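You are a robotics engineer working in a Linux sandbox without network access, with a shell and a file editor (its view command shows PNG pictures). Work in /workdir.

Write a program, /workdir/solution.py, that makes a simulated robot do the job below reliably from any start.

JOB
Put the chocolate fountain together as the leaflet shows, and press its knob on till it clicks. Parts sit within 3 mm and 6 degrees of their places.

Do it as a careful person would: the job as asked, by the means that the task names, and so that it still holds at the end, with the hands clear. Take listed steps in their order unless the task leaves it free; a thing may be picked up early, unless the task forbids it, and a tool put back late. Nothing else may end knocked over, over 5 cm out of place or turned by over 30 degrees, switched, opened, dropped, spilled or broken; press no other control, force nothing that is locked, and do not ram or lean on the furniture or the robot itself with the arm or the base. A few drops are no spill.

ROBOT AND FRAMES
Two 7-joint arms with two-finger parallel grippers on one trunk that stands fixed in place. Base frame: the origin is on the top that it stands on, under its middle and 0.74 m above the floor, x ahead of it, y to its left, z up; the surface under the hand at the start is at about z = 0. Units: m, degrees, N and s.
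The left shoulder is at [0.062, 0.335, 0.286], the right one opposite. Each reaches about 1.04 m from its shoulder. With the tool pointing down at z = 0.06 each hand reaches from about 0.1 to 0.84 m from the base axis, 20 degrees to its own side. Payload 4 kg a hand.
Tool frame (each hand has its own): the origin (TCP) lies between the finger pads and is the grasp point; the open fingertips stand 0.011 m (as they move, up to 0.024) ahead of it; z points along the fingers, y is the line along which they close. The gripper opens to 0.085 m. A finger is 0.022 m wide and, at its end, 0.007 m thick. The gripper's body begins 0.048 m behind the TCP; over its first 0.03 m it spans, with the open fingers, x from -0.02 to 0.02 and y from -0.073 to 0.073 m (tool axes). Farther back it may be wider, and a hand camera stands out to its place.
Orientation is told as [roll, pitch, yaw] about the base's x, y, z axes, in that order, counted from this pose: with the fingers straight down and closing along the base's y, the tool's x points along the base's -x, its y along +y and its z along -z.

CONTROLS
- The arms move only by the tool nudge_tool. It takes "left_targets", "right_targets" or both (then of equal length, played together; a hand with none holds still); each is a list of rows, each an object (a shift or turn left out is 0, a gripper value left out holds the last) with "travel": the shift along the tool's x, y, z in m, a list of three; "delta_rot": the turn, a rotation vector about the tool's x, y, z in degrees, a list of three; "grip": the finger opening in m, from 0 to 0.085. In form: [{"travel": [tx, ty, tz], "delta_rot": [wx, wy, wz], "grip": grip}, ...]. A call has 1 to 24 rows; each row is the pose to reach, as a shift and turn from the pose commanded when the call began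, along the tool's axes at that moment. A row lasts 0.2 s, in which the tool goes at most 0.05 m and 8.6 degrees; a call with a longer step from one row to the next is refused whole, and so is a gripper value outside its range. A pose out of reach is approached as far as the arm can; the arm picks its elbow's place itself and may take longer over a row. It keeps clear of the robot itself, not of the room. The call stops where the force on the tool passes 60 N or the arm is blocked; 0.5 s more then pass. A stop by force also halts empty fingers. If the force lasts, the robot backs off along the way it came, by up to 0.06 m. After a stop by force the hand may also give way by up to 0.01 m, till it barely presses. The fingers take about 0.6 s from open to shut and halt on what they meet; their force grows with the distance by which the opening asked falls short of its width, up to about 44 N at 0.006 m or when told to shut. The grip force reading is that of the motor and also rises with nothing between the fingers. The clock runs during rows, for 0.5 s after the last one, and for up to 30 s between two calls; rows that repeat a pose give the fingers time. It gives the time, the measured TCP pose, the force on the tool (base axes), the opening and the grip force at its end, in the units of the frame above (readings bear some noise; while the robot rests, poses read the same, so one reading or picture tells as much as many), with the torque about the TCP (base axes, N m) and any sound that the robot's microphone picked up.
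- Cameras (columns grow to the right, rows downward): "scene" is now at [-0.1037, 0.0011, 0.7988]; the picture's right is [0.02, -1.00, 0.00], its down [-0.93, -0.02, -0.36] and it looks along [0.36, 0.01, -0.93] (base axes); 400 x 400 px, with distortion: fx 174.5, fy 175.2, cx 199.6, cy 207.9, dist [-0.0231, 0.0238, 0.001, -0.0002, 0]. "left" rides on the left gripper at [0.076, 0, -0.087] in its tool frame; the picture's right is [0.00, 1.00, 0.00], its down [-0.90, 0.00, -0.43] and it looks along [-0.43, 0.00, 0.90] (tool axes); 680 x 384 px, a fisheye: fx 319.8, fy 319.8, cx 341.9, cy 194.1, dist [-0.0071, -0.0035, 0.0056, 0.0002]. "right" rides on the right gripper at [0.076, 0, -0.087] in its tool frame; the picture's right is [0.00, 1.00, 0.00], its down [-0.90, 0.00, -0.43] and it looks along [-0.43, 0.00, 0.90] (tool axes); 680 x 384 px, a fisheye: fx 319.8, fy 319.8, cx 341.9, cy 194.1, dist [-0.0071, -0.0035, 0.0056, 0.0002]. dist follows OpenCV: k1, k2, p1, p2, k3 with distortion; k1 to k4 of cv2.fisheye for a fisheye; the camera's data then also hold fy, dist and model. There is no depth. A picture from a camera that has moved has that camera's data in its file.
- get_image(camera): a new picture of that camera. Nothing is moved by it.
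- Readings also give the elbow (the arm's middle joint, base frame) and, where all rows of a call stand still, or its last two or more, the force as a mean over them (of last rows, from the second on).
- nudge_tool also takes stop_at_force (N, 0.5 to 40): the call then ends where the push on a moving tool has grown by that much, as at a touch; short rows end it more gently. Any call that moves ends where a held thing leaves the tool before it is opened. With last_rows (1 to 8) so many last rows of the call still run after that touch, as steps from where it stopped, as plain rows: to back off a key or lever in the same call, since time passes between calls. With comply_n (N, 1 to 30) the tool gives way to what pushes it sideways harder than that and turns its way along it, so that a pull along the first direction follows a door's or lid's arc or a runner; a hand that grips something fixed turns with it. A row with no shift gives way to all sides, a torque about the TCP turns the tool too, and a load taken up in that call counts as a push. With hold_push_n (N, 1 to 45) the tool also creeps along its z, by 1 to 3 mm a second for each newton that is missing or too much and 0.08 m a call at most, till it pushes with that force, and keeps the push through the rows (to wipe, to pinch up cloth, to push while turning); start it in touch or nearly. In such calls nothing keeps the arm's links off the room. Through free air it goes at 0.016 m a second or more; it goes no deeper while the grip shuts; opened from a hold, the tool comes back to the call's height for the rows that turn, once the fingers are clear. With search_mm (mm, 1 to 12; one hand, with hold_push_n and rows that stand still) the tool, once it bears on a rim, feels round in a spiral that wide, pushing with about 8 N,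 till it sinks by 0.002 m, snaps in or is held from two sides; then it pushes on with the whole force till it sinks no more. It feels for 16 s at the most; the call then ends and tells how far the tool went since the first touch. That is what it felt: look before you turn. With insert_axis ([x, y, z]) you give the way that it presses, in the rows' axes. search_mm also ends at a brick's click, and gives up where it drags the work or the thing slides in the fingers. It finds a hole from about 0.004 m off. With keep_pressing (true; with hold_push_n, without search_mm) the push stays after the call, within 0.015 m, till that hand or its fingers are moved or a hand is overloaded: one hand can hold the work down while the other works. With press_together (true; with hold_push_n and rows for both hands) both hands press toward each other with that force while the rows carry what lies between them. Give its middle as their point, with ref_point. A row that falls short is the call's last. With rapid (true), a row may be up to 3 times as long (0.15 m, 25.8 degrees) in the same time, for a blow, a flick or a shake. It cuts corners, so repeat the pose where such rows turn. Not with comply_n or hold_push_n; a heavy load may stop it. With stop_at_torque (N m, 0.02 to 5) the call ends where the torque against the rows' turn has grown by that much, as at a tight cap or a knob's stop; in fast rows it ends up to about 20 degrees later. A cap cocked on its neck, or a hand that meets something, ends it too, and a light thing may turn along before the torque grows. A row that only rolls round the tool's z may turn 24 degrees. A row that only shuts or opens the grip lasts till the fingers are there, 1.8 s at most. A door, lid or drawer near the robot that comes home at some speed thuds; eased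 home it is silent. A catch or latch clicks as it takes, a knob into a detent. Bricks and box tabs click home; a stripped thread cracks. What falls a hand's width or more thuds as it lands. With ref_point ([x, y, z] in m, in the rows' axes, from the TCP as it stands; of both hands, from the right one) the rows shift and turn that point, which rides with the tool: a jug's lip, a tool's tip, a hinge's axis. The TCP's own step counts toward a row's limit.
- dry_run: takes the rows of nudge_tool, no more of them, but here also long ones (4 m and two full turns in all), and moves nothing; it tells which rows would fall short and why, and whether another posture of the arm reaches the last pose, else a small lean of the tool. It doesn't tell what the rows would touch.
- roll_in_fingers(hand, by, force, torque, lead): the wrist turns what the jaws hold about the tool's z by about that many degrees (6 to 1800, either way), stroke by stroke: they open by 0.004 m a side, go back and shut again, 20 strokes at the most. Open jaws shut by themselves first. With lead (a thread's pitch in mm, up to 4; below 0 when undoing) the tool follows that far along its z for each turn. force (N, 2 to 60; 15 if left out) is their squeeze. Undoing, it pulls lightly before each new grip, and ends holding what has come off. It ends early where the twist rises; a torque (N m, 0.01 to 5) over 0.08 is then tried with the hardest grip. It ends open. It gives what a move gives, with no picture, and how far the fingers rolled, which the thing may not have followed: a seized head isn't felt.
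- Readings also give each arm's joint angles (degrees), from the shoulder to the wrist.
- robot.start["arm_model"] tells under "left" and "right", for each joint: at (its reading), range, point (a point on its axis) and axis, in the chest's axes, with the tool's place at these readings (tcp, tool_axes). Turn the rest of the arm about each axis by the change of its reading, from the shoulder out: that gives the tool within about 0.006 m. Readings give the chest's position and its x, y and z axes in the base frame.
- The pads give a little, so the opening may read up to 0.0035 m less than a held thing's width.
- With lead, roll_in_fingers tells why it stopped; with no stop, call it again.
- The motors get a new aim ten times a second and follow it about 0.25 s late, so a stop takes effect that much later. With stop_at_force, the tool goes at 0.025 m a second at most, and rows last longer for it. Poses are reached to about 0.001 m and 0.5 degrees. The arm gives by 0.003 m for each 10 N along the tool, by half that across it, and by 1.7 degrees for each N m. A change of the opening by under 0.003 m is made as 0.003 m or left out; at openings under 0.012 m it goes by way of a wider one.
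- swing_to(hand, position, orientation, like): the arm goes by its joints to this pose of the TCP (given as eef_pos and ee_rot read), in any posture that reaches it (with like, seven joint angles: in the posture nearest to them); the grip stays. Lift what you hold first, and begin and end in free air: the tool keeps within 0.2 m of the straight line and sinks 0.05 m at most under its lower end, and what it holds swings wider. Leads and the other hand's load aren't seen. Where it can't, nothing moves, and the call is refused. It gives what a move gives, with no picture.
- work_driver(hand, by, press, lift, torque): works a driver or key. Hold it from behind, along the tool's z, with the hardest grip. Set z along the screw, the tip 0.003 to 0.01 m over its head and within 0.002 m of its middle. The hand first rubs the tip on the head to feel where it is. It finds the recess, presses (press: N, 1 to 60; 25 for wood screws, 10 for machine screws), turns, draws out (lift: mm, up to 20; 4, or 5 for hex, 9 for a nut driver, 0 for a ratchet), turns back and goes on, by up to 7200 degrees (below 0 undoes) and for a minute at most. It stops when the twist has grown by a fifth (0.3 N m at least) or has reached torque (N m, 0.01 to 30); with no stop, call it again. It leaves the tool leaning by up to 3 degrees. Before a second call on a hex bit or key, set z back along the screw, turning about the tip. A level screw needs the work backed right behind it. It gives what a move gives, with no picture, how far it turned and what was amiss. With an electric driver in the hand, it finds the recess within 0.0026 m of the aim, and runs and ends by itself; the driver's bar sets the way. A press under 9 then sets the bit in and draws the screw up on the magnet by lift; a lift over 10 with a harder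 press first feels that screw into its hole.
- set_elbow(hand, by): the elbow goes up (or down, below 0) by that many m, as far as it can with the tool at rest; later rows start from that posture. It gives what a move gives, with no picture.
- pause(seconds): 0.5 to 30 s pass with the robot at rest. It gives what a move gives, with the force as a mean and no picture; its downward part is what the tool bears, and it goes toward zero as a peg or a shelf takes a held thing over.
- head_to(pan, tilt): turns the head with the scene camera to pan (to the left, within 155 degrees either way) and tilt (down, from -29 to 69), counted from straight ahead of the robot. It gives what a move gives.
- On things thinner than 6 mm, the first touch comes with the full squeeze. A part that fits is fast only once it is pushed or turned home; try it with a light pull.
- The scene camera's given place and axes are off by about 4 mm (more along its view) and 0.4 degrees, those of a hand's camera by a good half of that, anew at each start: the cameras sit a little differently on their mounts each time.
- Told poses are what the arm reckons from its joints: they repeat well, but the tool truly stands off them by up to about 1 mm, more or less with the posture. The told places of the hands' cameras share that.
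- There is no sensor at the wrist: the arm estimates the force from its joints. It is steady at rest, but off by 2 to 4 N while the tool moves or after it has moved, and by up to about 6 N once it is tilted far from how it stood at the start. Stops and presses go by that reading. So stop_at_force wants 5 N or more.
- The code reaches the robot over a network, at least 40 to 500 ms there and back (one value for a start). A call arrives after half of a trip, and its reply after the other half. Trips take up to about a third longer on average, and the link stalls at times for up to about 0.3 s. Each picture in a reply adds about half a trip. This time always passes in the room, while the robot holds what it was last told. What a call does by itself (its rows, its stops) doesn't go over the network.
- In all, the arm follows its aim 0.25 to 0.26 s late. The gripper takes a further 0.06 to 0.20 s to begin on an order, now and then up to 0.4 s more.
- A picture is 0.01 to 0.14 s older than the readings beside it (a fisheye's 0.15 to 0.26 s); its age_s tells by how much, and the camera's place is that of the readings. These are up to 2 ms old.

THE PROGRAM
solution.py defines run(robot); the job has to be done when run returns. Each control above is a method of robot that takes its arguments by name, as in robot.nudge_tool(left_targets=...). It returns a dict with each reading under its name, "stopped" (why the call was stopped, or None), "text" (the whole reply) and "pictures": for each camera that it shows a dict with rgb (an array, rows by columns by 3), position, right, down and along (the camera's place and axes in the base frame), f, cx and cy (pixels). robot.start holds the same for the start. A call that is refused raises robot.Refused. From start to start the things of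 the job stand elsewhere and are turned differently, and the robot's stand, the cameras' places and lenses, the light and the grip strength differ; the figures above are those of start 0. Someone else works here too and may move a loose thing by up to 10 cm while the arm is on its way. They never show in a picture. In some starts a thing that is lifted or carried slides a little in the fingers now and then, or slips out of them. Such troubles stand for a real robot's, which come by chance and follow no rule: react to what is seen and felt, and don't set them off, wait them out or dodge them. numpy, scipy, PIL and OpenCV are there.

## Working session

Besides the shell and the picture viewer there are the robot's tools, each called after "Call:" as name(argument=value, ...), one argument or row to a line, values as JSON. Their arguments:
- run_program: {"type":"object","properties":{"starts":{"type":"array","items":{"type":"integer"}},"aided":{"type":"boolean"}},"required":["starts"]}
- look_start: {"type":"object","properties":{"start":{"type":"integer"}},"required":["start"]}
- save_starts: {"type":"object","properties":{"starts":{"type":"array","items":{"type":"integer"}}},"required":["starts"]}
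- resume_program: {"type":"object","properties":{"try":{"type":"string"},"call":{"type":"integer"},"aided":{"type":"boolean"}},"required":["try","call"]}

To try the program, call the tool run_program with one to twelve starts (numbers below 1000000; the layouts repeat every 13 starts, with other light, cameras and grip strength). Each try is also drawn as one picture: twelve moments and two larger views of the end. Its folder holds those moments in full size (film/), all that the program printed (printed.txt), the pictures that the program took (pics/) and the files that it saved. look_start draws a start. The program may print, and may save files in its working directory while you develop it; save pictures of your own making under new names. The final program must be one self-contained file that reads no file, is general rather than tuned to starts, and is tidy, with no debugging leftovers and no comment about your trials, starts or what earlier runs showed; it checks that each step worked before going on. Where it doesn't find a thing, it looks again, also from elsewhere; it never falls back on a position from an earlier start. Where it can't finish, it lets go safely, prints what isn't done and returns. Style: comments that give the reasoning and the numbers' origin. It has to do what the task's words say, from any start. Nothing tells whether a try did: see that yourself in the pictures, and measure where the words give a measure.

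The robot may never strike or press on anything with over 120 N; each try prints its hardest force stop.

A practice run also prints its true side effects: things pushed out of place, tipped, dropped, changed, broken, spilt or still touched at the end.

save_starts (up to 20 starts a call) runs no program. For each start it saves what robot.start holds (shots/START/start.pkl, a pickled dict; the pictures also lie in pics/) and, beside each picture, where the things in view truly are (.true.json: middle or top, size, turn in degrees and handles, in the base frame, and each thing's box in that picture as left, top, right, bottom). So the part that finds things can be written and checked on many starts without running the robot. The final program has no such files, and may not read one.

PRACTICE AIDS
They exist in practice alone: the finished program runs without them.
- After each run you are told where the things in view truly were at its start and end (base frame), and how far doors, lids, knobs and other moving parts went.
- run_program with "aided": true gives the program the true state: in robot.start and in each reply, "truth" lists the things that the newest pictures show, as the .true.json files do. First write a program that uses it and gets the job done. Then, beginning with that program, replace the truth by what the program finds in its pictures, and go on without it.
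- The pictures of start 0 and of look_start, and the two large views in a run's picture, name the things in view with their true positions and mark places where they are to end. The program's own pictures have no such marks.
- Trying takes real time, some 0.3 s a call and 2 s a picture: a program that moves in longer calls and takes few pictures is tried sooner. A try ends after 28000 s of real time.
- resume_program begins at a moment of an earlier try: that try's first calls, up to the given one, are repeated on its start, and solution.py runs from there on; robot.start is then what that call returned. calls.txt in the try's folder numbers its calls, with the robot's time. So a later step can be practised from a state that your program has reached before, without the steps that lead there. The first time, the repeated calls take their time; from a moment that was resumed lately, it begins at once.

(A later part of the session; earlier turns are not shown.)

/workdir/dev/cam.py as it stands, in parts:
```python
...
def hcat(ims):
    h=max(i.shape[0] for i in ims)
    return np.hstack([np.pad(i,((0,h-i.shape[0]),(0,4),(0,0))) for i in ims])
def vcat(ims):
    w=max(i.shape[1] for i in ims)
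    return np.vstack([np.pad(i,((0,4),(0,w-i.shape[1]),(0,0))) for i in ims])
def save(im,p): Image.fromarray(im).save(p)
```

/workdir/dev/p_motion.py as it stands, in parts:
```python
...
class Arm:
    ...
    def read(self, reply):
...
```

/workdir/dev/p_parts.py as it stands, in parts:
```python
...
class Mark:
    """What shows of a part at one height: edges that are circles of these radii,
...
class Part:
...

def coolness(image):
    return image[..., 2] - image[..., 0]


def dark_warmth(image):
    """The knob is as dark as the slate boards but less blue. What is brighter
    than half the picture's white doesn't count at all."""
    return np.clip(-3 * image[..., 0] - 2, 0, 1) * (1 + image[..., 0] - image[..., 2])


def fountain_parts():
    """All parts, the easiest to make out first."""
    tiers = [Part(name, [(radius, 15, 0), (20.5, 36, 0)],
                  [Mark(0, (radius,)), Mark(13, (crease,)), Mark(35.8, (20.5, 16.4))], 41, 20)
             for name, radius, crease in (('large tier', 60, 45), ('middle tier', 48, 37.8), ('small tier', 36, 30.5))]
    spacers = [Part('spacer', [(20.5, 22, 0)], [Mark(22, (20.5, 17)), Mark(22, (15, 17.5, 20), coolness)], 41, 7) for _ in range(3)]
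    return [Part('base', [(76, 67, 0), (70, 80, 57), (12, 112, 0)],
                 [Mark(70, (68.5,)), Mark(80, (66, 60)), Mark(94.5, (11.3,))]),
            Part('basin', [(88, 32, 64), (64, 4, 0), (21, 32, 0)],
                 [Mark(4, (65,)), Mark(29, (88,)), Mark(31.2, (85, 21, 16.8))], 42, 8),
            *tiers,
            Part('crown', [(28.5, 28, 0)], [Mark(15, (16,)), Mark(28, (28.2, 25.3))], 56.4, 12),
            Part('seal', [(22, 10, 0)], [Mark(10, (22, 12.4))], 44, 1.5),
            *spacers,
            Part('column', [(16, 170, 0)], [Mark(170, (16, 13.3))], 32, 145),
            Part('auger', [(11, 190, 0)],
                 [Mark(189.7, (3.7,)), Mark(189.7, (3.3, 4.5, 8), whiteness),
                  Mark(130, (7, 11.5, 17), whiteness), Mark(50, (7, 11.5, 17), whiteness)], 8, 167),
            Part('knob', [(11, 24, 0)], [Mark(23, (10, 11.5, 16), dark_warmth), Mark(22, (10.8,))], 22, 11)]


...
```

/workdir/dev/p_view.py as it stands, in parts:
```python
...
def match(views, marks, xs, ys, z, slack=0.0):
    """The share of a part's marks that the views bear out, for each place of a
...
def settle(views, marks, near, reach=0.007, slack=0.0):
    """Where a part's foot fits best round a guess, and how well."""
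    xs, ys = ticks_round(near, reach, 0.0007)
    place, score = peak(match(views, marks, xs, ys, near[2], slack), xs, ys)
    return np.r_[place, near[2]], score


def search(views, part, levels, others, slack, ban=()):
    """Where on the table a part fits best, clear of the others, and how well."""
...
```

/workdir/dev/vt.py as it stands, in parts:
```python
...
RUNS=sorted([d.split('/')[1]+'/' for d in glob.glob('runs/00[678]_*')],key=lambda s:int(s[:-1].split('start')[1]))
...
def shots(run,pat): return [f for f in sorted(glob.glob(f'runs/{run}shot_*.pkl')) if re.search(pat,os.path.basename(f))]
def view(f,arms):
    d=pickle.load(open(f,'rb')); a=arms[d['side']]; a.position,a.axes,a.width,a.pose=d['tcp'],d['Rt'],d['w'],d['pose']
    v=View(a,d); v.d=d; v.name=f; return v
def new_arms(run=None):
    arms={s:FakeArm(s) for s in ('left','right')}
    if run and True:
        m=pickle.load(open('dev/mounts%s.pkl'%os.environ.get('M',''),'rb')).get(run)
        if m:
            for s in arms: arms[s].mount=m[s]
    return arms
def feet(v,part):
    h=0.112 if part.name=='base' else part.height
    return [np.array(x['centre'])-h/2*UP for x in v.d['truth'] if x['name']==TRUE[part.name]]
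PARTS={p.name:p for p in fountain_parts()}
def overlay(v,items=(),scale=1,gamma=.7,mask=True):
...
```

```bash
cd /workdir; cat dev/vt.py; cat dev/v18.py; cat dev/v13.py; cat dev/v17.py; cat dev/shots.py; ls runs; ls runs/008_start9 | head -30
```

```text
# offline vision test helpers
import sys,time,pickle,glob,os,re; sys.path.insert(0,'dev')
from shots import files, hcat, vcat, save
MODS=os.environ.get('MODS','head motion parts plan view').split()
exec(''.join(open('dev/p_%s.py'%k).read() for k in MODS))
np.set_printoptions(suppress=True,linewidth=220,precision=2)
cv2.setNumThreads(1)
TRUE = {'base': 'chocolate fountain base', 'seal': 'orange seal ring', 'basin': 'fountain basin', 'auger': 'auger', 'column': 'fountain column',
        'spacer': 'spacer ring', 'large tier': 'large tier', 'middle tier': 'middle tier', 'small tier': 'small tier', 'crown': 'fountain crown', 'knob': 'auger knob'}
RUNS=sorted([d.split('/')[1]+'/' for d in glob.glob('runs/00[678]_*')],key=lambda s:int(s[:-1].split('start')[1]))
class FakeArm:
    def __init__(s,side): s.side=side; s.mount=np.zeros(6); s.sign=1. if side=='left' else -1.
def shots(run,pat): return [f for f in sorted(glob.glob(f'runs/{run}shot_*.pkl')) if re.search(pat,os.path.basename(f))]
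def view(f,arms):
    d=pickle.load(open(f,'rb')); a=arms[d['side']]; a.position,a.axes,a.width,a.pose=d['tcp'],d['Rt'],d['w'],d['pose']
    v=View(a,d); v.d=d; v.name=f; return v
def new_arms(run=None):
    arms={s:FakeArm(s) for s in ('left','right')}
    if run and True:
        m=pickle.load(open('dev/mounts%s.pkl'%os.environ.get('M',''),'rb')).get(run)
        if m:
            for s in arms: arms[s].mount=m[s]
    return arms
def feet(v,part):
    h=0.112 if part.name=='base' else part.height
    return [np.array(x['centre'])-h/2*UP for x in v.d['truth'] if x['name']==TRUE[part.name]]
PARTS={p.name:p for p in fountain_parts()}
def overlay(v,items=(),scale=1,gamma=.7,mask=True):
    im=(255*(v.d['rgb']/255.)**gamma).astype(np.uint8); im=cv2.resize(im,None,fx=scale,fy=scale,interpolation=cv2.INTER_CUBIC)
    if mask:
        c,_=cv2.findContours(cv2.resize((v.free>.5).astype(np.uint8),None,fx=scale,fy=scale,interpolation=0),cv2.RETR_LIST,cv2.CHAIN_APPROX_NONE); cv2.drawContours(im,c,-1,(0,200,255),1)
    for edges,at in items:
        for r,z in [(r/1000,m.height/1000) for m in edges for r in m.radii]:
            for u,w in (v.project(ring_points(r,[z],24)+at)+.5)*scale-.5:
                if 0<=u<im.shape[1]-1 and 0<=w<im.shape[0]-1: im[int(round(w)),int(round(u))]=(0,255,0)
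    cv2.putText(im,v.name.split('/')[1][4:]+os.path.basename(v.name)[4:-4],(150*scale,14),0,.5,(255,255,0),1)
    return im
exec(open('dev/vt.py').read())
R={}
for run in RUNS[int(sys.argv[1])::2]:
    arms=new_arms(); V=[view(f,arms) for f in shots(run,'survey')]; parts=fountain_parts(); t=time.time(); done=[]
    for p in parts[:11]:
        p.at,s=search(V,p,[0] if p.name=='base' else [.01],done,.002); done.append(p); p.s0=s
    calibrate(list(arms.values()),V,done); done=[]
    for k,p in enumerate(parts):
        tr=np.array([f for v in V for f in feet(v,p)])
        lv=[0] if p.name=='base' else [0,.01]
        p.at,s=search(V,p,lv,done,.0007); e=min(p.at-tr,key=np.linalg.norm)*1000
        fa,fs=search(V,p,lv,done,.0007,np.unique(tr,axis=0)); done.append(p)
        R.setdefault(k,[]).append((getattr(p,'s0',0),s,fs,np.linalg.norm(e),*fa*1000))
for k,r in R.items():
    r=np.array(r); print('%-12s'%parts[k].name,'uncal min %.2f true min %.2f med %.2f false max %.2f'%(r[:,0].min(),r[:,1].min(),np.median(r[:,1]),r[:,2].max()),r[r[:,2].argmax(),4:].round(),'err max %.1f'%r[:,3].max())
print(time.time()-t)
exec(open('dev/vt.py').read())
# gate: target and held part, absolute and relative errors
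R={}
TG={'seal':'base','basin':'base','auger':'basin','column':'basin','knob':'crown'}
RAP=int(os.environ.get('RAP',0))
for run in RUNS:
    if 'start1/' in run: continue
    arms=new_arms(run)
    for name in PARTS:
        p=PARTS[name]
        for f in shots(run,'_%s_gate'%(name.replace(' ',''))):
            v=view(f,arms); ft=feet(v,p); q=PARTS[TG.get(name,'column')]; fq=feet(v,q)
            if not ft or not fq: continue
            ft=min(ft,key=lambda a:np.linalg.norm(a-v.d['tcp'])); fq=fq[0]
            p.at=ft; w=v.without([p])
            a,s=settle([v],p,ft); b,s2=settle([w],q,fq,.012)
            if RAP:
                a=fit([v],[p],[np.r_[a,0,0]],[.003,.003,0,0,0])[0][0,:3]; b=fit([w],[q],[np.r_[b,0,0]],[.003,.003,0,0,0])[0][0,:3]
            out=heading(v.d['pose'][3])[:2]; B=np.array([out,[-out[1],out[0]]])
            ea=B@(a-ft)[:2]*1000; eb=B@(b-fq)[:2]*1000
            R.setdefault(name,[]).append((*eb,*(eb-ea),s2,int(run.split('start')[1][:-1])))
for name,r in R.items():
    r=np.array(r); k=np.argmax(np.hypot(r[:,2],r[:,3]))
    print('%-12s n%2d target'%(name,len(r)),r[:,:2].mean(0).round(1),'+-',r[:,:2].std(0).round(1),'rel',r[:,2:4].mean(0).round(1),'+-',r[:,2:4].std(0).round(1),'worst',r[k,2:4].round(1),'s%d'%r[k,5],'| score min %.2f (s%d) med %.2f'%(r[:,4].min(),r[r[:,4].argmin(),5],np.median(r[:,4])))
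exec(open('dev/vt.py').read())
R={}
for run in RUNS:
    if 'start1/' in run: continue
    arms=new_arms(run); G=shots(run,'_gate'); A=shots(run,'_after')
    for k,(step,g,a) in enumerate(zip(STEPS,G,A)):
        p=PARTS[step.part]; v=view(a,arms); w=view(g,arms)
        T={x['name']:x for x in v.d['truth']}; b=T.get('fountain basin') if k>0 else T.get('chocolate fountain base')
        if not b: b=T['fountain column']
        seat=np.r_[b['centre'][:2],step.seat]
        at,s=settle([v],p.marks,seat,.004)
        p.at=min(feet(w,p) or [seat+1],key=lambda a:np.linalg.norm(a-w.d['tcp']))
        _,s0=settle([w.without([p])],p.marks,seat,.004)
        R.setdefault(k,[]).append((np.linalg.norm(at-seat)*1000,s,s0))
for k,r in R.items():
    r=np.array(r); print('%-12s'%STEPS[k].part,'off max %.1f'%r[:,0].max(),'after',np.sort(r[:,1])[[0,1,8]],'before',np.sort(r[:,2])[[8,-2,-1]])
import sys,pickle,glob,os,re; sys.path.insert(0,'dev')
from cam import *
def files(run,pat): return [f for f in sorted(glob.glob(f'runs/{run}*/shot_*.pkl')) if re.search(pat,os.path.basename(f))]
def sh(run,name): 
    f=(glob.glob(f'runs/{run}*/shot_{name}.pkl') or files(run,name))[0]
    return pickle.load(open(f,'rb'))
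def sheet(fs,out,cols=3,scale=1.0,gamma=1.0,crop=None):
    ims=[]
    for f in fs:
        im=pickle.load(open(f,'rb'))['rgb']
        if crop: im=im[crop[1]:crop[3],crop[0]:crop[2]]
        im=cv2.resize(np.ascontiguousarray(im),None,fx=scale,fy=scale,interpolation=cv2.INTER_CUBIC if scale>1 else cv2.INTER_AREA)
        im=(255*(im/255.)**gamma).astype(np.uint8)
        cv2.putText(im,f.split('/')[1][:3]+os.path.basename(f)[4:-4],(4,14),0,0.5,(255,255,0),1); ims.append(im)
    save(vcat([hcat(ims[i:i+cols]) for i in range(0,len(ims),cols)]),out)
if __name__=='__main__':
    crop=tuple(map(int,os.environ['CROP'].split(','))) if 'CROP' in os.environ else None
    sheet([f for r in sys.argv[1].split(',') for f in files(r,sys.argv[4])],'pics/s.png',int(sys.argv[2]),float(sys.argv[3]),float(os.environ.get('G',1)),crop)
002_start0
003_start0
004_start0
005_start0
006_start1
007_start0
007_start2
007_start3
007_start8
008_start10
008_start11
008_start12
008_start13
008_start14
008_start15
008_start16
008_start4
008_start5
008_start6
008_start7
008_start9
calls.txt
film
film.png
pics
printed.txt
shot_000_survey0.pkl
shot_001_survey1.pkl
shot_002_survey2.pkl
shot_003_survey3.pkl
shot_004_survey0.pkl
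shot_005_survey1.pkl
shot_006_survey2.pkl
shot_007_survey3.pkl
shot_008_seal_look.pkl
shot_009_seal_at.pkl
shot_010_seal_lifted.pkl
shot_011_seal_gate.pkl
shot_012_seal_hover.pkl
shot_013_seal_after.pkl
shot_014_basin_look.pkl
shot_015_basin_at.pkl
shot_016_basin_lifted.pkl
shot_017_basin_gate.pkl
shot_018_basin_hover.pkl
shot_019_basin_after.pkl
shot_020_auger_look.pkl
shot_021_auger_at.pkl
shot_022_auger_lifted.pkl
shot_023_auger_gate.pkl
shot_024_auger_hover.pkl
```

View /workdir/runs/008_start9/film.png

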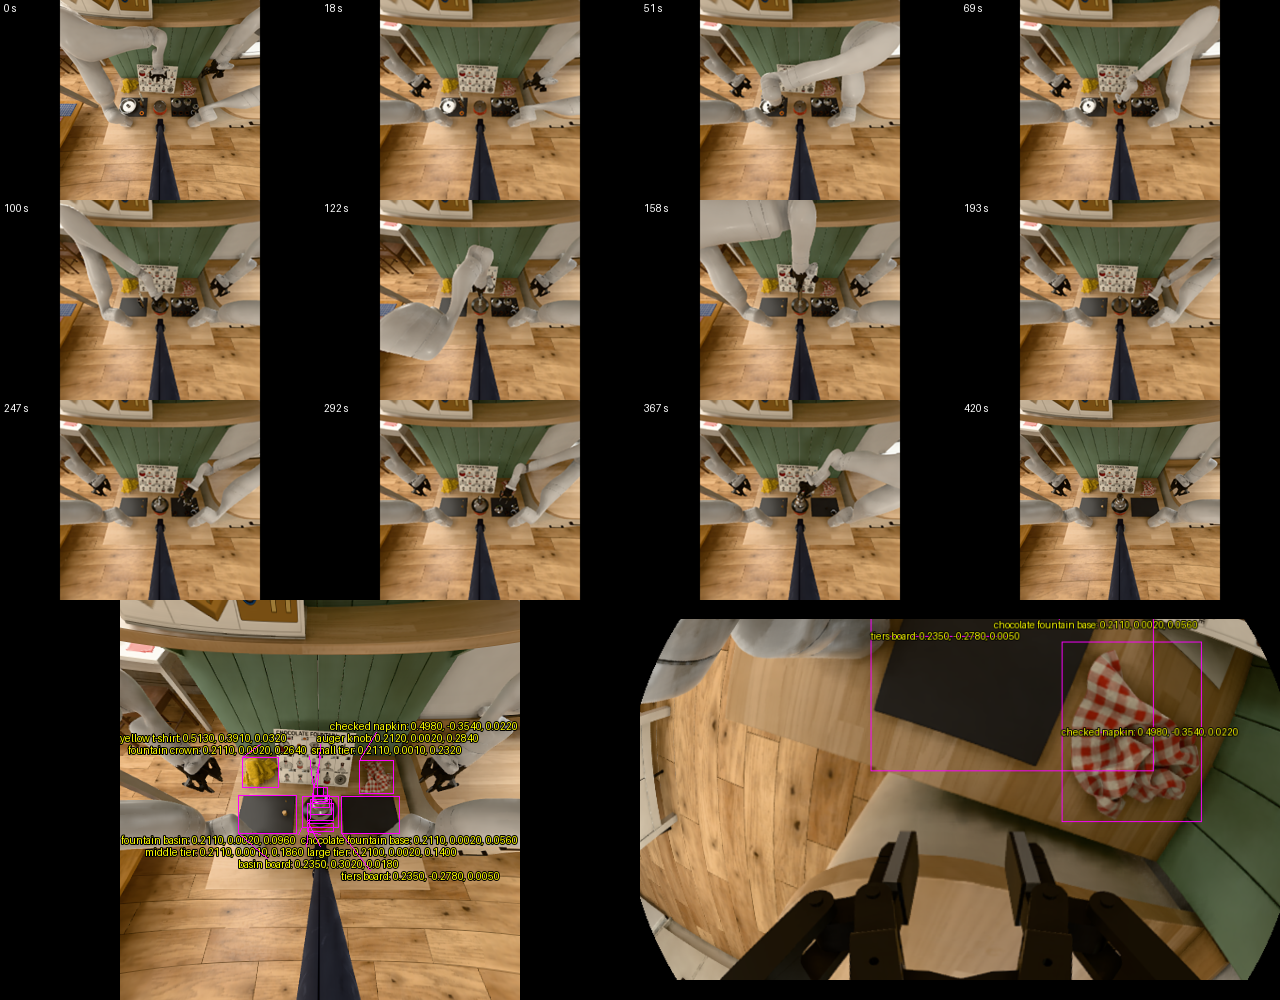

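```bash
cd /workdir; python3 - <<'E'
s=open('dev/p_parts.py').read()
s=s.replace('''def coolness(image):
    return''','''def coolness(image):
    """High for slate and low for steel, which mirrors the warm room."""
    return''')
s=s.replace('''    """The knob is as dark as the slate boards but less blue. What is brighter
    than half the picture's white doesn't count at all."""''','''    """The knob is as dark as the slate boards but less blue. What is brighter
    than half the picture's white (0.67 below it, in the logarithm) doesn't count."""''')
s=s.replace('''    tiers = [Part(name, [(radius, 15, 0), (20.5, 36, 0)],
                  [Mark(0, (radius,)), Mark(13, (crease,)), Mark(35.8, (20.5, 16.4))], 41, 20)
             for name, radius, crease in (('large tier', 60, 45), ('middle tier', 48, 37.8), ('small tier', 36, 30.5))]
    spacers = [Part('spacer', [(20.5, 22, 0)], [Mark(22, (20.5, 17)), Mark(22, (15, 17.5, 20), coolness)], 41, 7) for _ in range(3)]
''','''    def tier(size, radius, crease):
        return Part(size + ' tier', [(radius, 15, 0), (20.5, 36, 0)],
                    [Mark(0, (radius,)), Mark(13, (crease,)), Mark(35.8, (20.5, 16.4))], 41, 20)

    def spacer():
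        return Part('spacer', [(20.5, 22, 0)], [Mark(22, (20.5, 17)), Mark(22, (15, 17.5, 20), coolness)], 41, 7)

''')
s=s.replace('''            *tiers,
            Part('crown', [(28.5, 28, 0)], [Mark(15, (16,)), Mark(28, (28.2, 25.3))], 56.4, 12),
            Part('seal', [(22, 10, 0)], [Mark(10, (22, 12.4))], 44, 1.5),
            *spacers,
''','''            tier('large', 60, 45), tier('middle', 48, 37.8),
            Part('seal', [(22, 10, 0)], [Mark(10, (22, 12.4))], 44, 1.5),
            spacer(), spacer(), spacer(), tier('small', 36, 30.5),
            Part('crown', [(28.5, 28, 0)], [Mark(15, (16,)), Mark(28, (28.2, 25.3))], 56.4, 12),
''')
open('dev/p_parts.py','w').write(s)
E
cat dev/v11.py; grep -h "SWING NOT\|swing " runs/00[78]*/printed.txt | cut -c1-230 | head -30; grep -h "heard" runs/008_start9/printed.txt | cut -c1-300 | head; sed -n 1,12p runs/008_start9/calls.txt | cut -c1-250
(python3 dev/v18.py 0 > /tmp/a0.txt 2>&1 &) ; timeout 500 python3 dev/v17.py
```

```text
exec(open('dev/vt.py').read())
# local locate at a tag: error and score statistics, plus best false score 12..30 mm off
tag=sys.argv[1]; R={}
names=sys.argv[2].split(',') if len(sys.argv)>2 else [n for n in PARTS if n!='base']
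for run in RUNS:
    if 'start1/' in run: continue
    arms=new_arms(run)
    for name in names:
        p=PARTS[name]
        for f in shots(run,'_%s_%s'%(name.replace(' ',''),tag)):
            v=view(f,arms); ft=feet(v,p)
            if not ft: continue
            ft=min(ft,key=lambda a:np.linalg.norm(a-v.d['tcp']))
            xs,ys=ticks_round(ft,.03,.0007); sc=match([v],p,xs,ys,ft[2]); d=np.hypot(xs-ft[0],ys[:,None]-ft[1])
            at,s=peak(np.where(d<.009,sc,0),xs,ys); out=heading(v.d['pose'][3])[:2]; e=(at-ft[:2])*1000
            R.setdefault(name,[]).append((e@out,e@[-out[1],out[0]],s,sc[d>.012].max(),int(run.split('start')[1][:-1])))
for name,r in R.items():
    r=np.array(r); k=np.argmax(np.hypot(r[:,0],r[:,1]))
    print('%-12s n%2d out %5.1f +-%.1f side %5.1f +-%.1f  worst %s s%d | score min %.2f (s%d) med %.2f | false max %.2f'%(name,len(r),r[:,0].mean(),r[:,0].std(),r[:,1].mean(),r[:,1].std(),r[k,:2].round(1),r[k,4],r[:,2].min(),r[r[:,2].argmin(),4],np.median(r[:,2]),r[:,3].max()))
   l swing True [ -6.   2.   1. 120. -10.  76. 155.] t7 [249.6 300.2 249.9] F [ 1.3 -1.  -0.2] w 0.0853 0.0 J [ 19   1  26 121 -10  76 156]  
   r swing True [ -6.   2.   1. 120. -10.  76. 155.] t26 [ 250.  -299.7  249.8] F [0.6 0.4 0.1] w 0.0853 0.1 J [  4   1  11 121 -10  76 156]  
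   l swing True [ -6.   2.   1. 120. -10.  76. 155.] t6 [249.6 300.4 250. ] F [-0.9 -2.6 -0.9] w 0.0851 0.0 J [ 14   1  21 121 -10  76 156]  
   SWING NOT CLEAR [ -4.8   3.7 -29.1 112.1 -40.1  73.7 110.3] [-52.315   49.6733 -64.4061 104.0902  25.9029  93.0834 143.8343] (np.True_, np.True_)
   l swing True [ -6.   1.   1. 120. -10.  76. 155.] t6 [249.9 300.1 250.6] F [ 0.4 -0.5  0.8] w 0.0852 0.0 J [ 20   1  27 121 -10  76 156]  
   r swing True [ -6.   1.   1. 120. -10.  76. 155.] t34 [ 250.4 -300.3  249.7] F [-0.6  2.1  3.6] w 0.0852 0.1 J [-19   2 -13 120  -9  76 155]  
   SWING NOT CLEAR [ -9.3   0.5 -27.  115.1 -40.1  77.8 115.8] [-44.9964  40.9709 -47.9417 104.3537  18.9567  88.1859 156.3231] (np.True_, np.True_)
   l swing True [ -6.   2.   1. 120. -10.  76. 155.] t7 [250.8 299.5 250.1] F [0.4 0.8 1.3] w 0.0851 0.2 J [ 15   1  22 121 -10  76 156]  
   r swing True [ -6.   2.   1. 120. -10.  76. 155.] t25 [ 249.5 -300.7  250. ] F [-1.6 -1.7  2.6] w 0.0851 0.0 J [  5   1  12 121 -10  76 156]  
   SWING NOT CLEAR [ -61.2   24.  -102.3  116.6  -17.4   55.3   79.1] [-52.346   49.6721 -64.4031 104.0643  25.925   93.1104 143.8717] (np.True_, np.True_)
   l swing True [ -6.   1.   1. 120. -10.  76. 155.] t7 [250.4 300.2 250.4] F [-3.2  0.8  1. ] w 0.0851 0.1 J [ 11   1  18 121 -10  76 156]  
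   r swing True [ -6.   2.   1. 120. -10.  76. 155.] t25 [ 249.7 -300.2  249.8] F [ 0.5 -0.9  2.2] w 0.0851 0.0 J [  6   1  12 121 -10  76 156]  
   SWING NOT CLEAR [-10.7   2.3 -27.8 113.4 -38.8  78.2 115.6] [-44.9256  40.9894 -47.9259 104.3425  18.9334  88.1547 156.2757] (np.True_, np.True_)
   r swing True [ -6.   2.   1. 120. -10.  76. 155.] t23 [ 249.5 -299.7  249.9] F [ 0.6 -0.1  1.3] w 0.0853 0.2 J [  6   1  13 121 -10  76 156]  
   l swing True [ -6.   2.   1. 120. -10.  76. 155.] t6 [249.8 300.  249.7] F [1.  2.2 1.3] w 0.0853 0.1 J [ 19   1  26 121 -10  76 157]  
   r swing True [ -6.   2.   1. 120. -10.  76. 155.] t24 [ 249.8 -300.2  250. ] F [-0.6 -1.1 -1.3] w 0.0853 0.1 J [  5   1  12 121 -10  76 156]  
   SWING NOT CLEAR [ -6.1   3.9 -30.4 112.1 -40.1  73.7 110.4] [-52.3262  49.674  -64.3974 104.0717  25.9144  93.1009 143.8596] (np.True_, np.True_)
   l swing True [ -6.   1.   1. 120. -10.  76. 155.] t6 [249.8 300.  250.1] F [0.6 0.6 1.1] w 0.0853 0.1 J [ 16   1  23 121 -10  76 156]  
   l swing True [ 29.  -2.   1. 113.   0.  69. 102.] t121 [305.3 197.1 281.9] F [ 0.1 -0.7  2.5] w 0.0583 0.1 J [ 18  -2 -10 113   0  68 102]  
   l swing True [ -6.   2.   1. 120. -10.  76. 155.] t6 [249.8 300.1 250. ] F [0.4 0.5 3.1] w 0.0852 0.0 J [ 12   1  19 121 -10  76 156]  
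   r swing True [ -6.   2.   1. 120. -10.  76. 155.] t25 [ 249.4 -299.9  250.1] F [-0.2  0.4  0.9] w 0.0852 0.1 J [  4   1  11 121 -10  76 156]  
   SWING NOT CLEAR [ -7.8   3.  -29.5 112.7 -39.7  75.5 112.1] [-44.9578  40.9824 -47.9276 104.3059  18.9482  88.2033 156.3136] (np.True_, np.True_)
   r swing True [ -6.   2.   1. 120. -10.  76. 155.] t36 [ 250.1 -300.4  250. ] F [-1.3 -0.9  2.2] w 0.0852 0.0 J [-18   2 -12 120 -10  76 155]  
   SWING NOT CLEAR [ -7.4   3.6 -29.6 112.3 -39.8  75.1 111.9] [-52.3042  49.6659 -64.4151 104.0744  25.8819  93.0939 143.8254] (np.True_, np.True_)
   r LOST t283 [ 259.1 -152.3  289.2] F [-0.5  1.3 -0.4] w 0.0 24.6 J [-61  11 -68 120 -29  71 120] stopped in row 7 (right hand): the held  ['heard: thud']
   r down: short 0.6 t415 [213.8  -5.  309.9] F [-0.9  0.3 -0.5] w 0.0216 33.5 J [-18  -1 -53 118 -41  60  96] stopped in row 10 (right hand): the forc ['heard: snap']
1 1.6 s nudge_tool
2 2.7 s nudge_tool
3 5.8 s swing_to
4 6.6 s nudge_tool
5 6.6 s get_image
6 9.2 s nudge_tool
7 9.3 s get_image
8 11.6 s nudge_tool
9 11.7 s get_image
10 14.1 s nudge_tool
11 14.1 s get_image
12 18.2 s swing_to
seal         off max 2.3 after [0.4  0.41 0.48] before [0.18 0.2  0.2 ]
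basin        off max 2.2 after [0.28 0.3  0.31] before [0.05 0.07 0.08]
auger        off max 4.2 after [0.16 0.17 0.21] before [0.02 0.04 0.05]
column       off max 5.9 after [0.21 0.21 0.26] before [0.21 0.22 0.22]
spacer       off max 3.0 after [0.19 0.21 0.25] before [0. 0. 0.]
large tier   off max 3.6 after [0.27 0.27 0.29] before [0. 0. 0.]
spacer       off max 2.5 after [0.15 0.17 0.23] before [0.03 0.05 0.05]
middle tier  off max 2.4 after [0.2  0.22 0.26] before [0.07 0.1  0.1 ]
spacer       off max 2.4 after [0.11 0.13 0.17] before [0.05 0.07 0.09]
small tier   off max 2.8 after [0.26 0.27 0.29] before [0.16 0.2  0.22]
crown        off max 3.4 after [0.35 0.36 0.41] before [0.16 0.18 0.18]
knob         off max 5.9 after [0.1  0.1  0.11] before [0.07 0.11 0.12]
```

```bash
cd /workdir; sed -i 's/match(\[v\],p,xs/match([v],p.marks,xs/' dev/v11.py; sed -i 's/settle(\[v\],p,ft)/settle([v],p.marks,ft)/; s/settle(\[w\],q,fq,.012)/settle([w],q.marks,fq,.012)/' dev/v13.py; for t in look at; do echo $t; python3 dev/v11.py $t; done; python3 dev/v13.py; cat /tmp/a0.txt
```

```text
look
basin        n17 out  -0.3 +-0.7 side  -0.2 +-0.8  worst [-1.7 -1.4] s0 | score min 0.26 (s13) med 0.33 | false max 0.10
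large tier   n17 out  -0.4 +-0.7 side   0.1 +-0.4  worst [-1.5 -0.4] s15 | score min 0.44 (s14) med 0.48 | false max 0.11
middle tier  n19 out  -0.2 +-0.7 side  -0.1 +-0.6  worst [ 0.3 -1.5] s9 | score min 0.46 (s6) med 0.52 | false max 0.17
seal         n19 out  -0.0 +-0.7 side  -0.3 +-1.0  worst [ 0.1 -2.2] s13 | score min 0.40 (s16) med 0.45 | false max 0.16
spacer       n50 out  -0.4 +-0.9 side  -0.1 +-0.7  worst [-2.  -1.3] s8 | score min 0.20 (s2) med 0.44 | false max 0.10
small tier   n18 out  -0.1 +-0.7 side  -0.0 +-0.6  worst [-1.3 -0.9] s8 | score min 0.41 (s7) med 0.48 | false max 0.14
crown        n16 out  -0.0 +-0.7 side   0.1 +-0.6  worst [-1.7  0.3] s15 | score min 0.39 (s6) med 0.45 | false max 0.14
column       n18 out  -0.3 +-0.9 side   0.2 +-0.7  worst [-2.7 -0.3] s0 | score min 0.31 (s3) med 0.44 | false max 0.12
auger        n16 out  -0.2 +-0.7 side  -0.7 +-0.7  worst [-2.2 -1. ] s0 | score min 0.21 (s7) med 0.28 | false max 0.19
knob         n17 out  -1.5 +-2.4 side   0.1 +-0.8  worst [-8.4 -0.7] s16 | score min 0.18 (s16) med 0.35 | false max 0.15
at
basin        n17 out  -0.2 +-0.7 side   0.0 +-0.8  worst [-0.9 -1.8] s13 | score min 0.25 (s0) med 0.29 | false max 0.10
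large tier   n17 out  -0.0 +-0.7 side   0.1 +-0.5  worst [-1.  -0.6] s15 | score min 0.34 (s9) med 0.38 | false max 0.09
middle tier  n19 out   0.2 +-0.6 side  -0.1 +-0.6  worst [ 1.4 -0.6] s7 | score min 0.40 (s7) med 0.46 | false max 0.10
seal         n19 out   0.1 +-0.6 side  -0.6 +-0.9  worst [ 0.2 -2.4] s5 | score min 0.42 (s2) med 0.48 | false max 0.14
spacer       n50 out   0.4 +-1.7 side   0.7 +-5.8  worst [11.  41.1] s12 | score min 0.00 (s12) med 0.55 | false max 0.11
small tier   n18 out   0.3 +-0.7 side  -0.1 +-0.6  worst [ 1.5 -1.5] s7 | score min 0.28 (s7) med 0.38 | false max 0.13
crown        n16 out   0.0 +-0.8 side  -0.0 +-0.5  worst [ 1.4 -1.1] s7 | score min 0.49 (s12) med 0.53 | false max 0.15
column       n18 out  -0.7 +-1.2 side   0.0 +-0.7  worst [-3.3 -0.7] s0 | score min 0.30 (s6) med 0.36 | false max 0.14
auger        n16 out   1.6 +-2.7 side  -1.2 +-0.8  worst [ 6.7 -1.9] s16 | score min 0.12 (s12) med 0.18 | false max 0.20
knob         n16 out   0.5 +-1.4 side  -0.1 +-0.7  worst [ 4.9 -0. ] s16 | score min 0.17 (s16) med 0.40 | false max 0.13
basin        n16 target [-4.6 -0.3] +- [9.6 2.1] rel [-4.1 -0.2] +- [9.1 2.1] worst [-15.8  -0.3] s9 | score min 0.07 (s5) med 0.08
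large tier   n16 target [ 0.6 -0. ] +- [1.9 0.7] rel [1.  0.3] +- [2.  0.8] worst [5.5 1.1] s15 | score min 0.22 (s14) med 0.33
middle tier  n16 target [0.7 0. ] +- [1.5 0.6] rel [0.9 0.3] +- [1.3 0.5] worst [3.3 1.2] s8 | score min 0.35 (s8) med 0.40
seal         n16 target [-0.2 -0.3] +- [0.9 0.7] rel [-0.6  0.1] +- [0.4 0.8] worst [-0.8  1.4] s12 | score min 0.18 (s2) med 0.27
spacer       n48 target [ 0.5 -0.2] +- [1.  0.7] rel [0.7 0.1] +- [0.8 0.7] worst [ 2.5 -1.6] s8 | score min 0.29 (s8) med 0.36
small tier   n16 target [0.6 0.1] +- [1.2 0.6] rel [1.1 0.2] +- [1.  0.7] worst [ 2.9 -0.1] s0 | score min 0.35 (s8) med 0.38
crown        n16 target [ 0.2 -0.1] +- [1.1 0.7] rel [0.4 0.2] +- [0.7 0.8] worst [0.9 1.5] s7 | score min 0.29 (s5) med 0.34
column       n16 target [0.1 0.7] +- [1.1 1. ] rel [-0.2  1.2] +- [1.7 0.9] worst [3.6 2. ] s5 | score min 0.36 (s6) med 0.40
auger        n16 target [-0.3 -0.2] +- [0.8 0.8] rel [3.3 1.2] +- [4.7 1.4] worst [8.2 1.3] s10 | score min 0.37 (s14) med 0.42
knob         n16 target [ 0.4 -0.4] +- [1. 1.] rel [0.3 0. ] +- [0.8 0.8] worst [-1.9  0.1] s16 | score min 0.39 (s3) med 0.41
```

```bash
cd /workdir; cat > dev/v19.py <<'E'
exec(open('dev/vt.py').read())
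p=PARTS['spacer']; L=[]
for run in RUNS:
    if 'start1/' in run: continue
    arms=new_arms(run)
    for f in shots(run,'_spacer_look'):
        v=view(f,arms); ft=min(feet(v,p),key=lambda a:np.linalg.norm(a-v.d['tcp']))
        L.append((settle([v],p.marks,ft)[1],[round(settle([v],[m],ft,.003)[1],2) for m in p.marks],f,v,ft))
L.sort(key=lambda a:a[0])
for l in L[:6]: print(l[:3], l[3].d['pose'])
save(vcat([hcat([overlay(l[3],[]) for l in L[i:i+2]]) for i in (0,2)]),'pics/s.png')
E
python3 dev/v19.py; cat /tmp/a0.txt
```

```text
(np.float64(0.20363656991973825), [np.float64(0.37), np.float64(0.11)], 'runs/007_start2/shot_035_spacer_look.pkl') [  0.21  -0.27   0.08 140.   -56.  ]
(np.float64(0.22511243003154152), [np.float64(0.37), np.float64(0.12)], 'runs/008_start15/shot_032_spacer_look.pkl') [  0.21  -0.27   0.08 140.   -56.  ]
(np.float64(0.23024036439746667), [np.float64(0.37), np.float64(0.13)], 'runs/007_start3/shot_035_spacer_look.pkl') [  0.21  -0.27   0.08 140.   -56.  ]
(np.float64(0.2538819392683667), [np.float64(0.42), np.float64(0.14)], 'runs/008_start4/shot_032_spacer_look.pkl') [  0.21  -0.27   0.08 140.   -56.  ]
(np.float64(0.26380616632481374), [np.float64(0.37), np.float64(0.17)], 'runs/008_start16/shot_035_spacer_look.pkl') [  0.21  -0.27   0.08 140.   -56.  ]
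(np.float64(0.26777172971162677), [np.float64(0.36), np.float64(0.22)], 'runs/008_start12/shot_032_spacer_look.pkl') [  0.2   -0.28   0.08 130.   -56.  ]
```

View /workdir/pics/s.png

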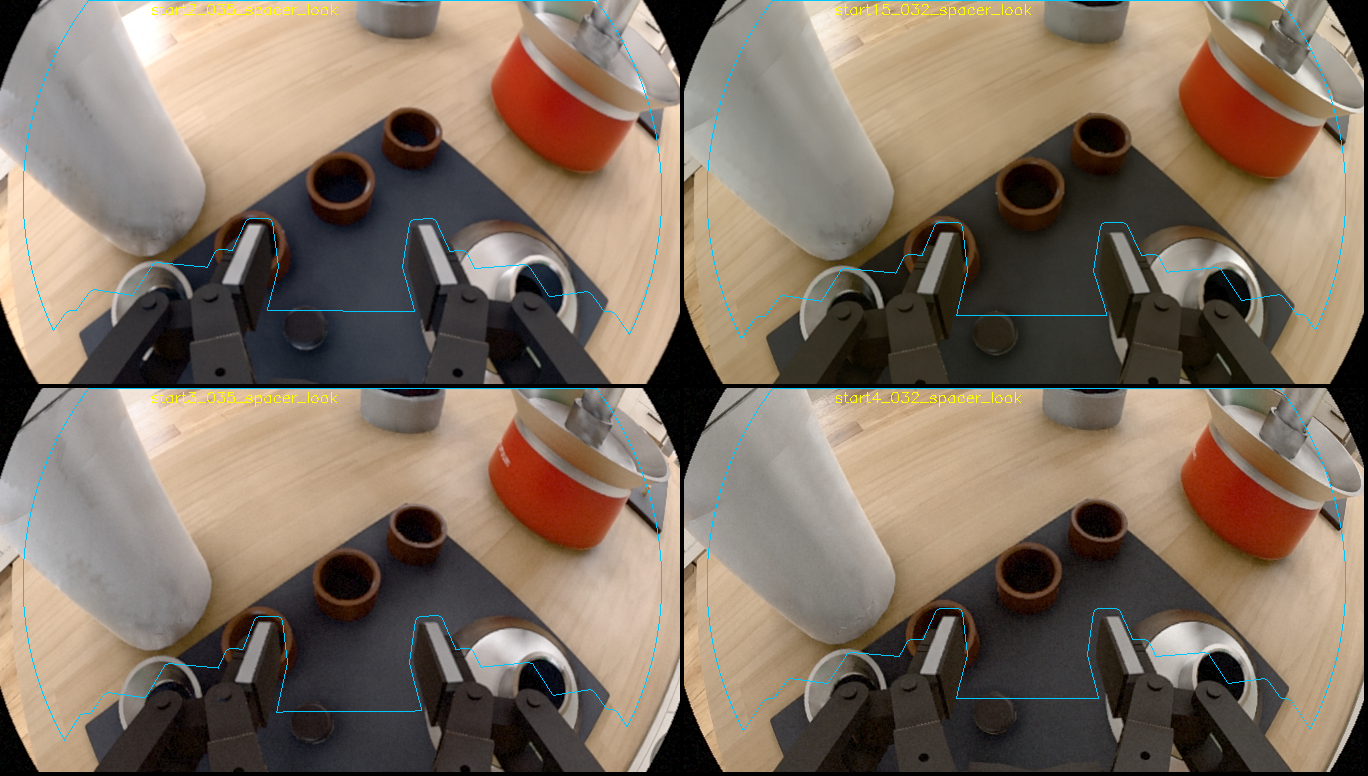

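```bash
cd /workdir; python3 - <<'E'
import glob,re,collections
R=collections.defaultdict(list); S=collections.defaultdict(list)
for f in glob.glob('runs/00[78]*/printed.txt'):
    name=None
    for l in open(f):
        m=re.match(r'(\w[\w ]*) (left|right) merit',l)
        if m: name=m[1]
        m=re.search(r' grip t.* w (\S+) (\S+)',l)
        if m: R[name].append((float(m[1])*1000,float(m[2])))
        m=re.search(r'down: short (\S+).* w (\S+) (\S+)',l)
        if m: S[name].append((float(m[1]),float(m[2])*1000))
import numpy as np
for k,v in R.items(): v=np.array(v); s=np.array(S[k]); print(k,len(v),v.min(0),v.max(0),'short',np.sort(s[:,0])[[0,1,-2,-1]],'w',s[:,1].min())
E
grep -h LOST runs/00[78]*/printed.txt | cut -c1-220; cat /tmp/a0.txt; grep -h -A3 "stopped in row.*held" runs/005*/printed.txt runs/004*/printed.txt | head -8 | cut -c1-600
```

```text
seal 16 [42.9  3.8] [44.1 20.5] short [-1.8 -1.1  0.5  0.8] w 42.3
basin 16 [40.5 21.5] [40.9 43.3] short [-0.3 -0.2  0.6  3.6] w 39.9
auger 16 [ 7.9 21.4] [ 8.1 43.6] short [-0.2  0.1  0.9  1.1] w 7.9
column 18 [31.3 21.7] [32.1 43.7] short [-0.4 -0.4  0.8  1.3] w 30.8
spacer 49 [40.3 21.5] [40.9 43.5] short [-1.  -0.9  0.8  1. ] w 40.0
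large tier 17 [40.  21.9] [40.5 43.5] short [-0.5 -0.4  0.5  0.5] w 40.0
middle tier 17 [40.  21.9] [40.9 43.3] short [-0.5 -0.2  0.7  1.2] w 40.0
small tier 18 [40.3 21.2] [40.9 43.6] short [-0.7 -0.2  0.8  1.5] w 40.300000000000004
crown 16 [55.3 21.7] [55.7 44.4] short [-0.9 -0.8  0.3  0.3] w 55.199999999999996
knob 16 [20.8 21.6] [22.1 44.5] short [0.5 0.5 1.9 9.4] w 19.900000000000002
   l LOST t142 [229.6 196.5 208.7] F [1.4 0.8 0.6] w 0.0 6.0 J [-14  -6 -46 131  -6  54  92] stopped in row 2 (left hand): the held t 
   r LOST t233 [ 287.6 -196.2   82. ] F [1.  2.8 0.4] w 0.0 23.6 J [-43  59 -42 121 -10  47 135] stopped in row 1 (right hand): the held  
   r LOST t328 [ 216.4 -130.7  258.8] F [-2.1 -3.1  0.7] w 0.0 18.4 J [-10  15 -31 116 -25  77 136] stopped in row 13 (right hand): the held ['heard: thud']
   r LOST t381 [ 233.1 -224.9  231.9] F [-1.  -2.9 -2.8] w 0.0 17.4 J [-55  34 -74 119  -1  71 119] stopped in row 6 (right hand): the held  
   r LOST t381 [ 234.4 -391.4   84.6] F [0.4 0.4 2.1] w 0.0 33.2 J [-44  49 -44 118  27  70 150] stopped in row 2 (right hand): the held  
   l LOST t138 [229.6 197.3 220.3] F [-0.7  0.7 -1.7] w 0.0 25.1 J [-14  -8 -45 129  -7  57  93] stopped in row 1 (left hand): the held t 
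   r LOST t283 [ 259.1 -152.3  289.2] F [-0.5  1.3 -0.4] w 0.0 24.6 J [-61  11 -68 120 -29  71 120] stopped in row 7 (right hand): the held  ['heard: thud']
l go [0.2293 0.1969 0.4688] t 92.4 [0.2294 0.1973 0.2202] [0.0, 0.1, 0.1] F [1.9 0.  0.1] w 0.0 35.4 J [ 22  -6 -14 130  -2  56 145] stopped in row 1 (left hand): the held thing left the tool; the commanded pose is now the measured one ['stops so far: 2', 'stopped in row 1 (left hand): the held thing left the tool; the commanded pose is now the measured one']
l go [0.2244 0.0227 0.4688] t 94.4 [0.224  0.0232 0.4684] [0.1, -0.1, 20.2] F [0.9 0.1 1.1] w 0.0 35.1 J [ 36   8 -31  70   4 104  94]  ['stops so far: 2']
l go [0.2244 0.0227 0.4658] t 95.2 [0.2242 0.022  0.4662] [0.1, -0.1, 20.1] F [ 0.9 -0.6  1.9] w 0.0 35.0 J [ 36   8 -31  70   4 103  94]  ['stops so far: 2']
l go [0.2244 0.0227 0.4658] t 96.0 [0.2251 0.0228 0.466 ] [-0.4, 0.1, 19.6] F [ 0.4 -0.8  1.3] w 0.0 35.2 J [ 36   7 -31  71   4 103  95]  ['stops so far: 2']
```

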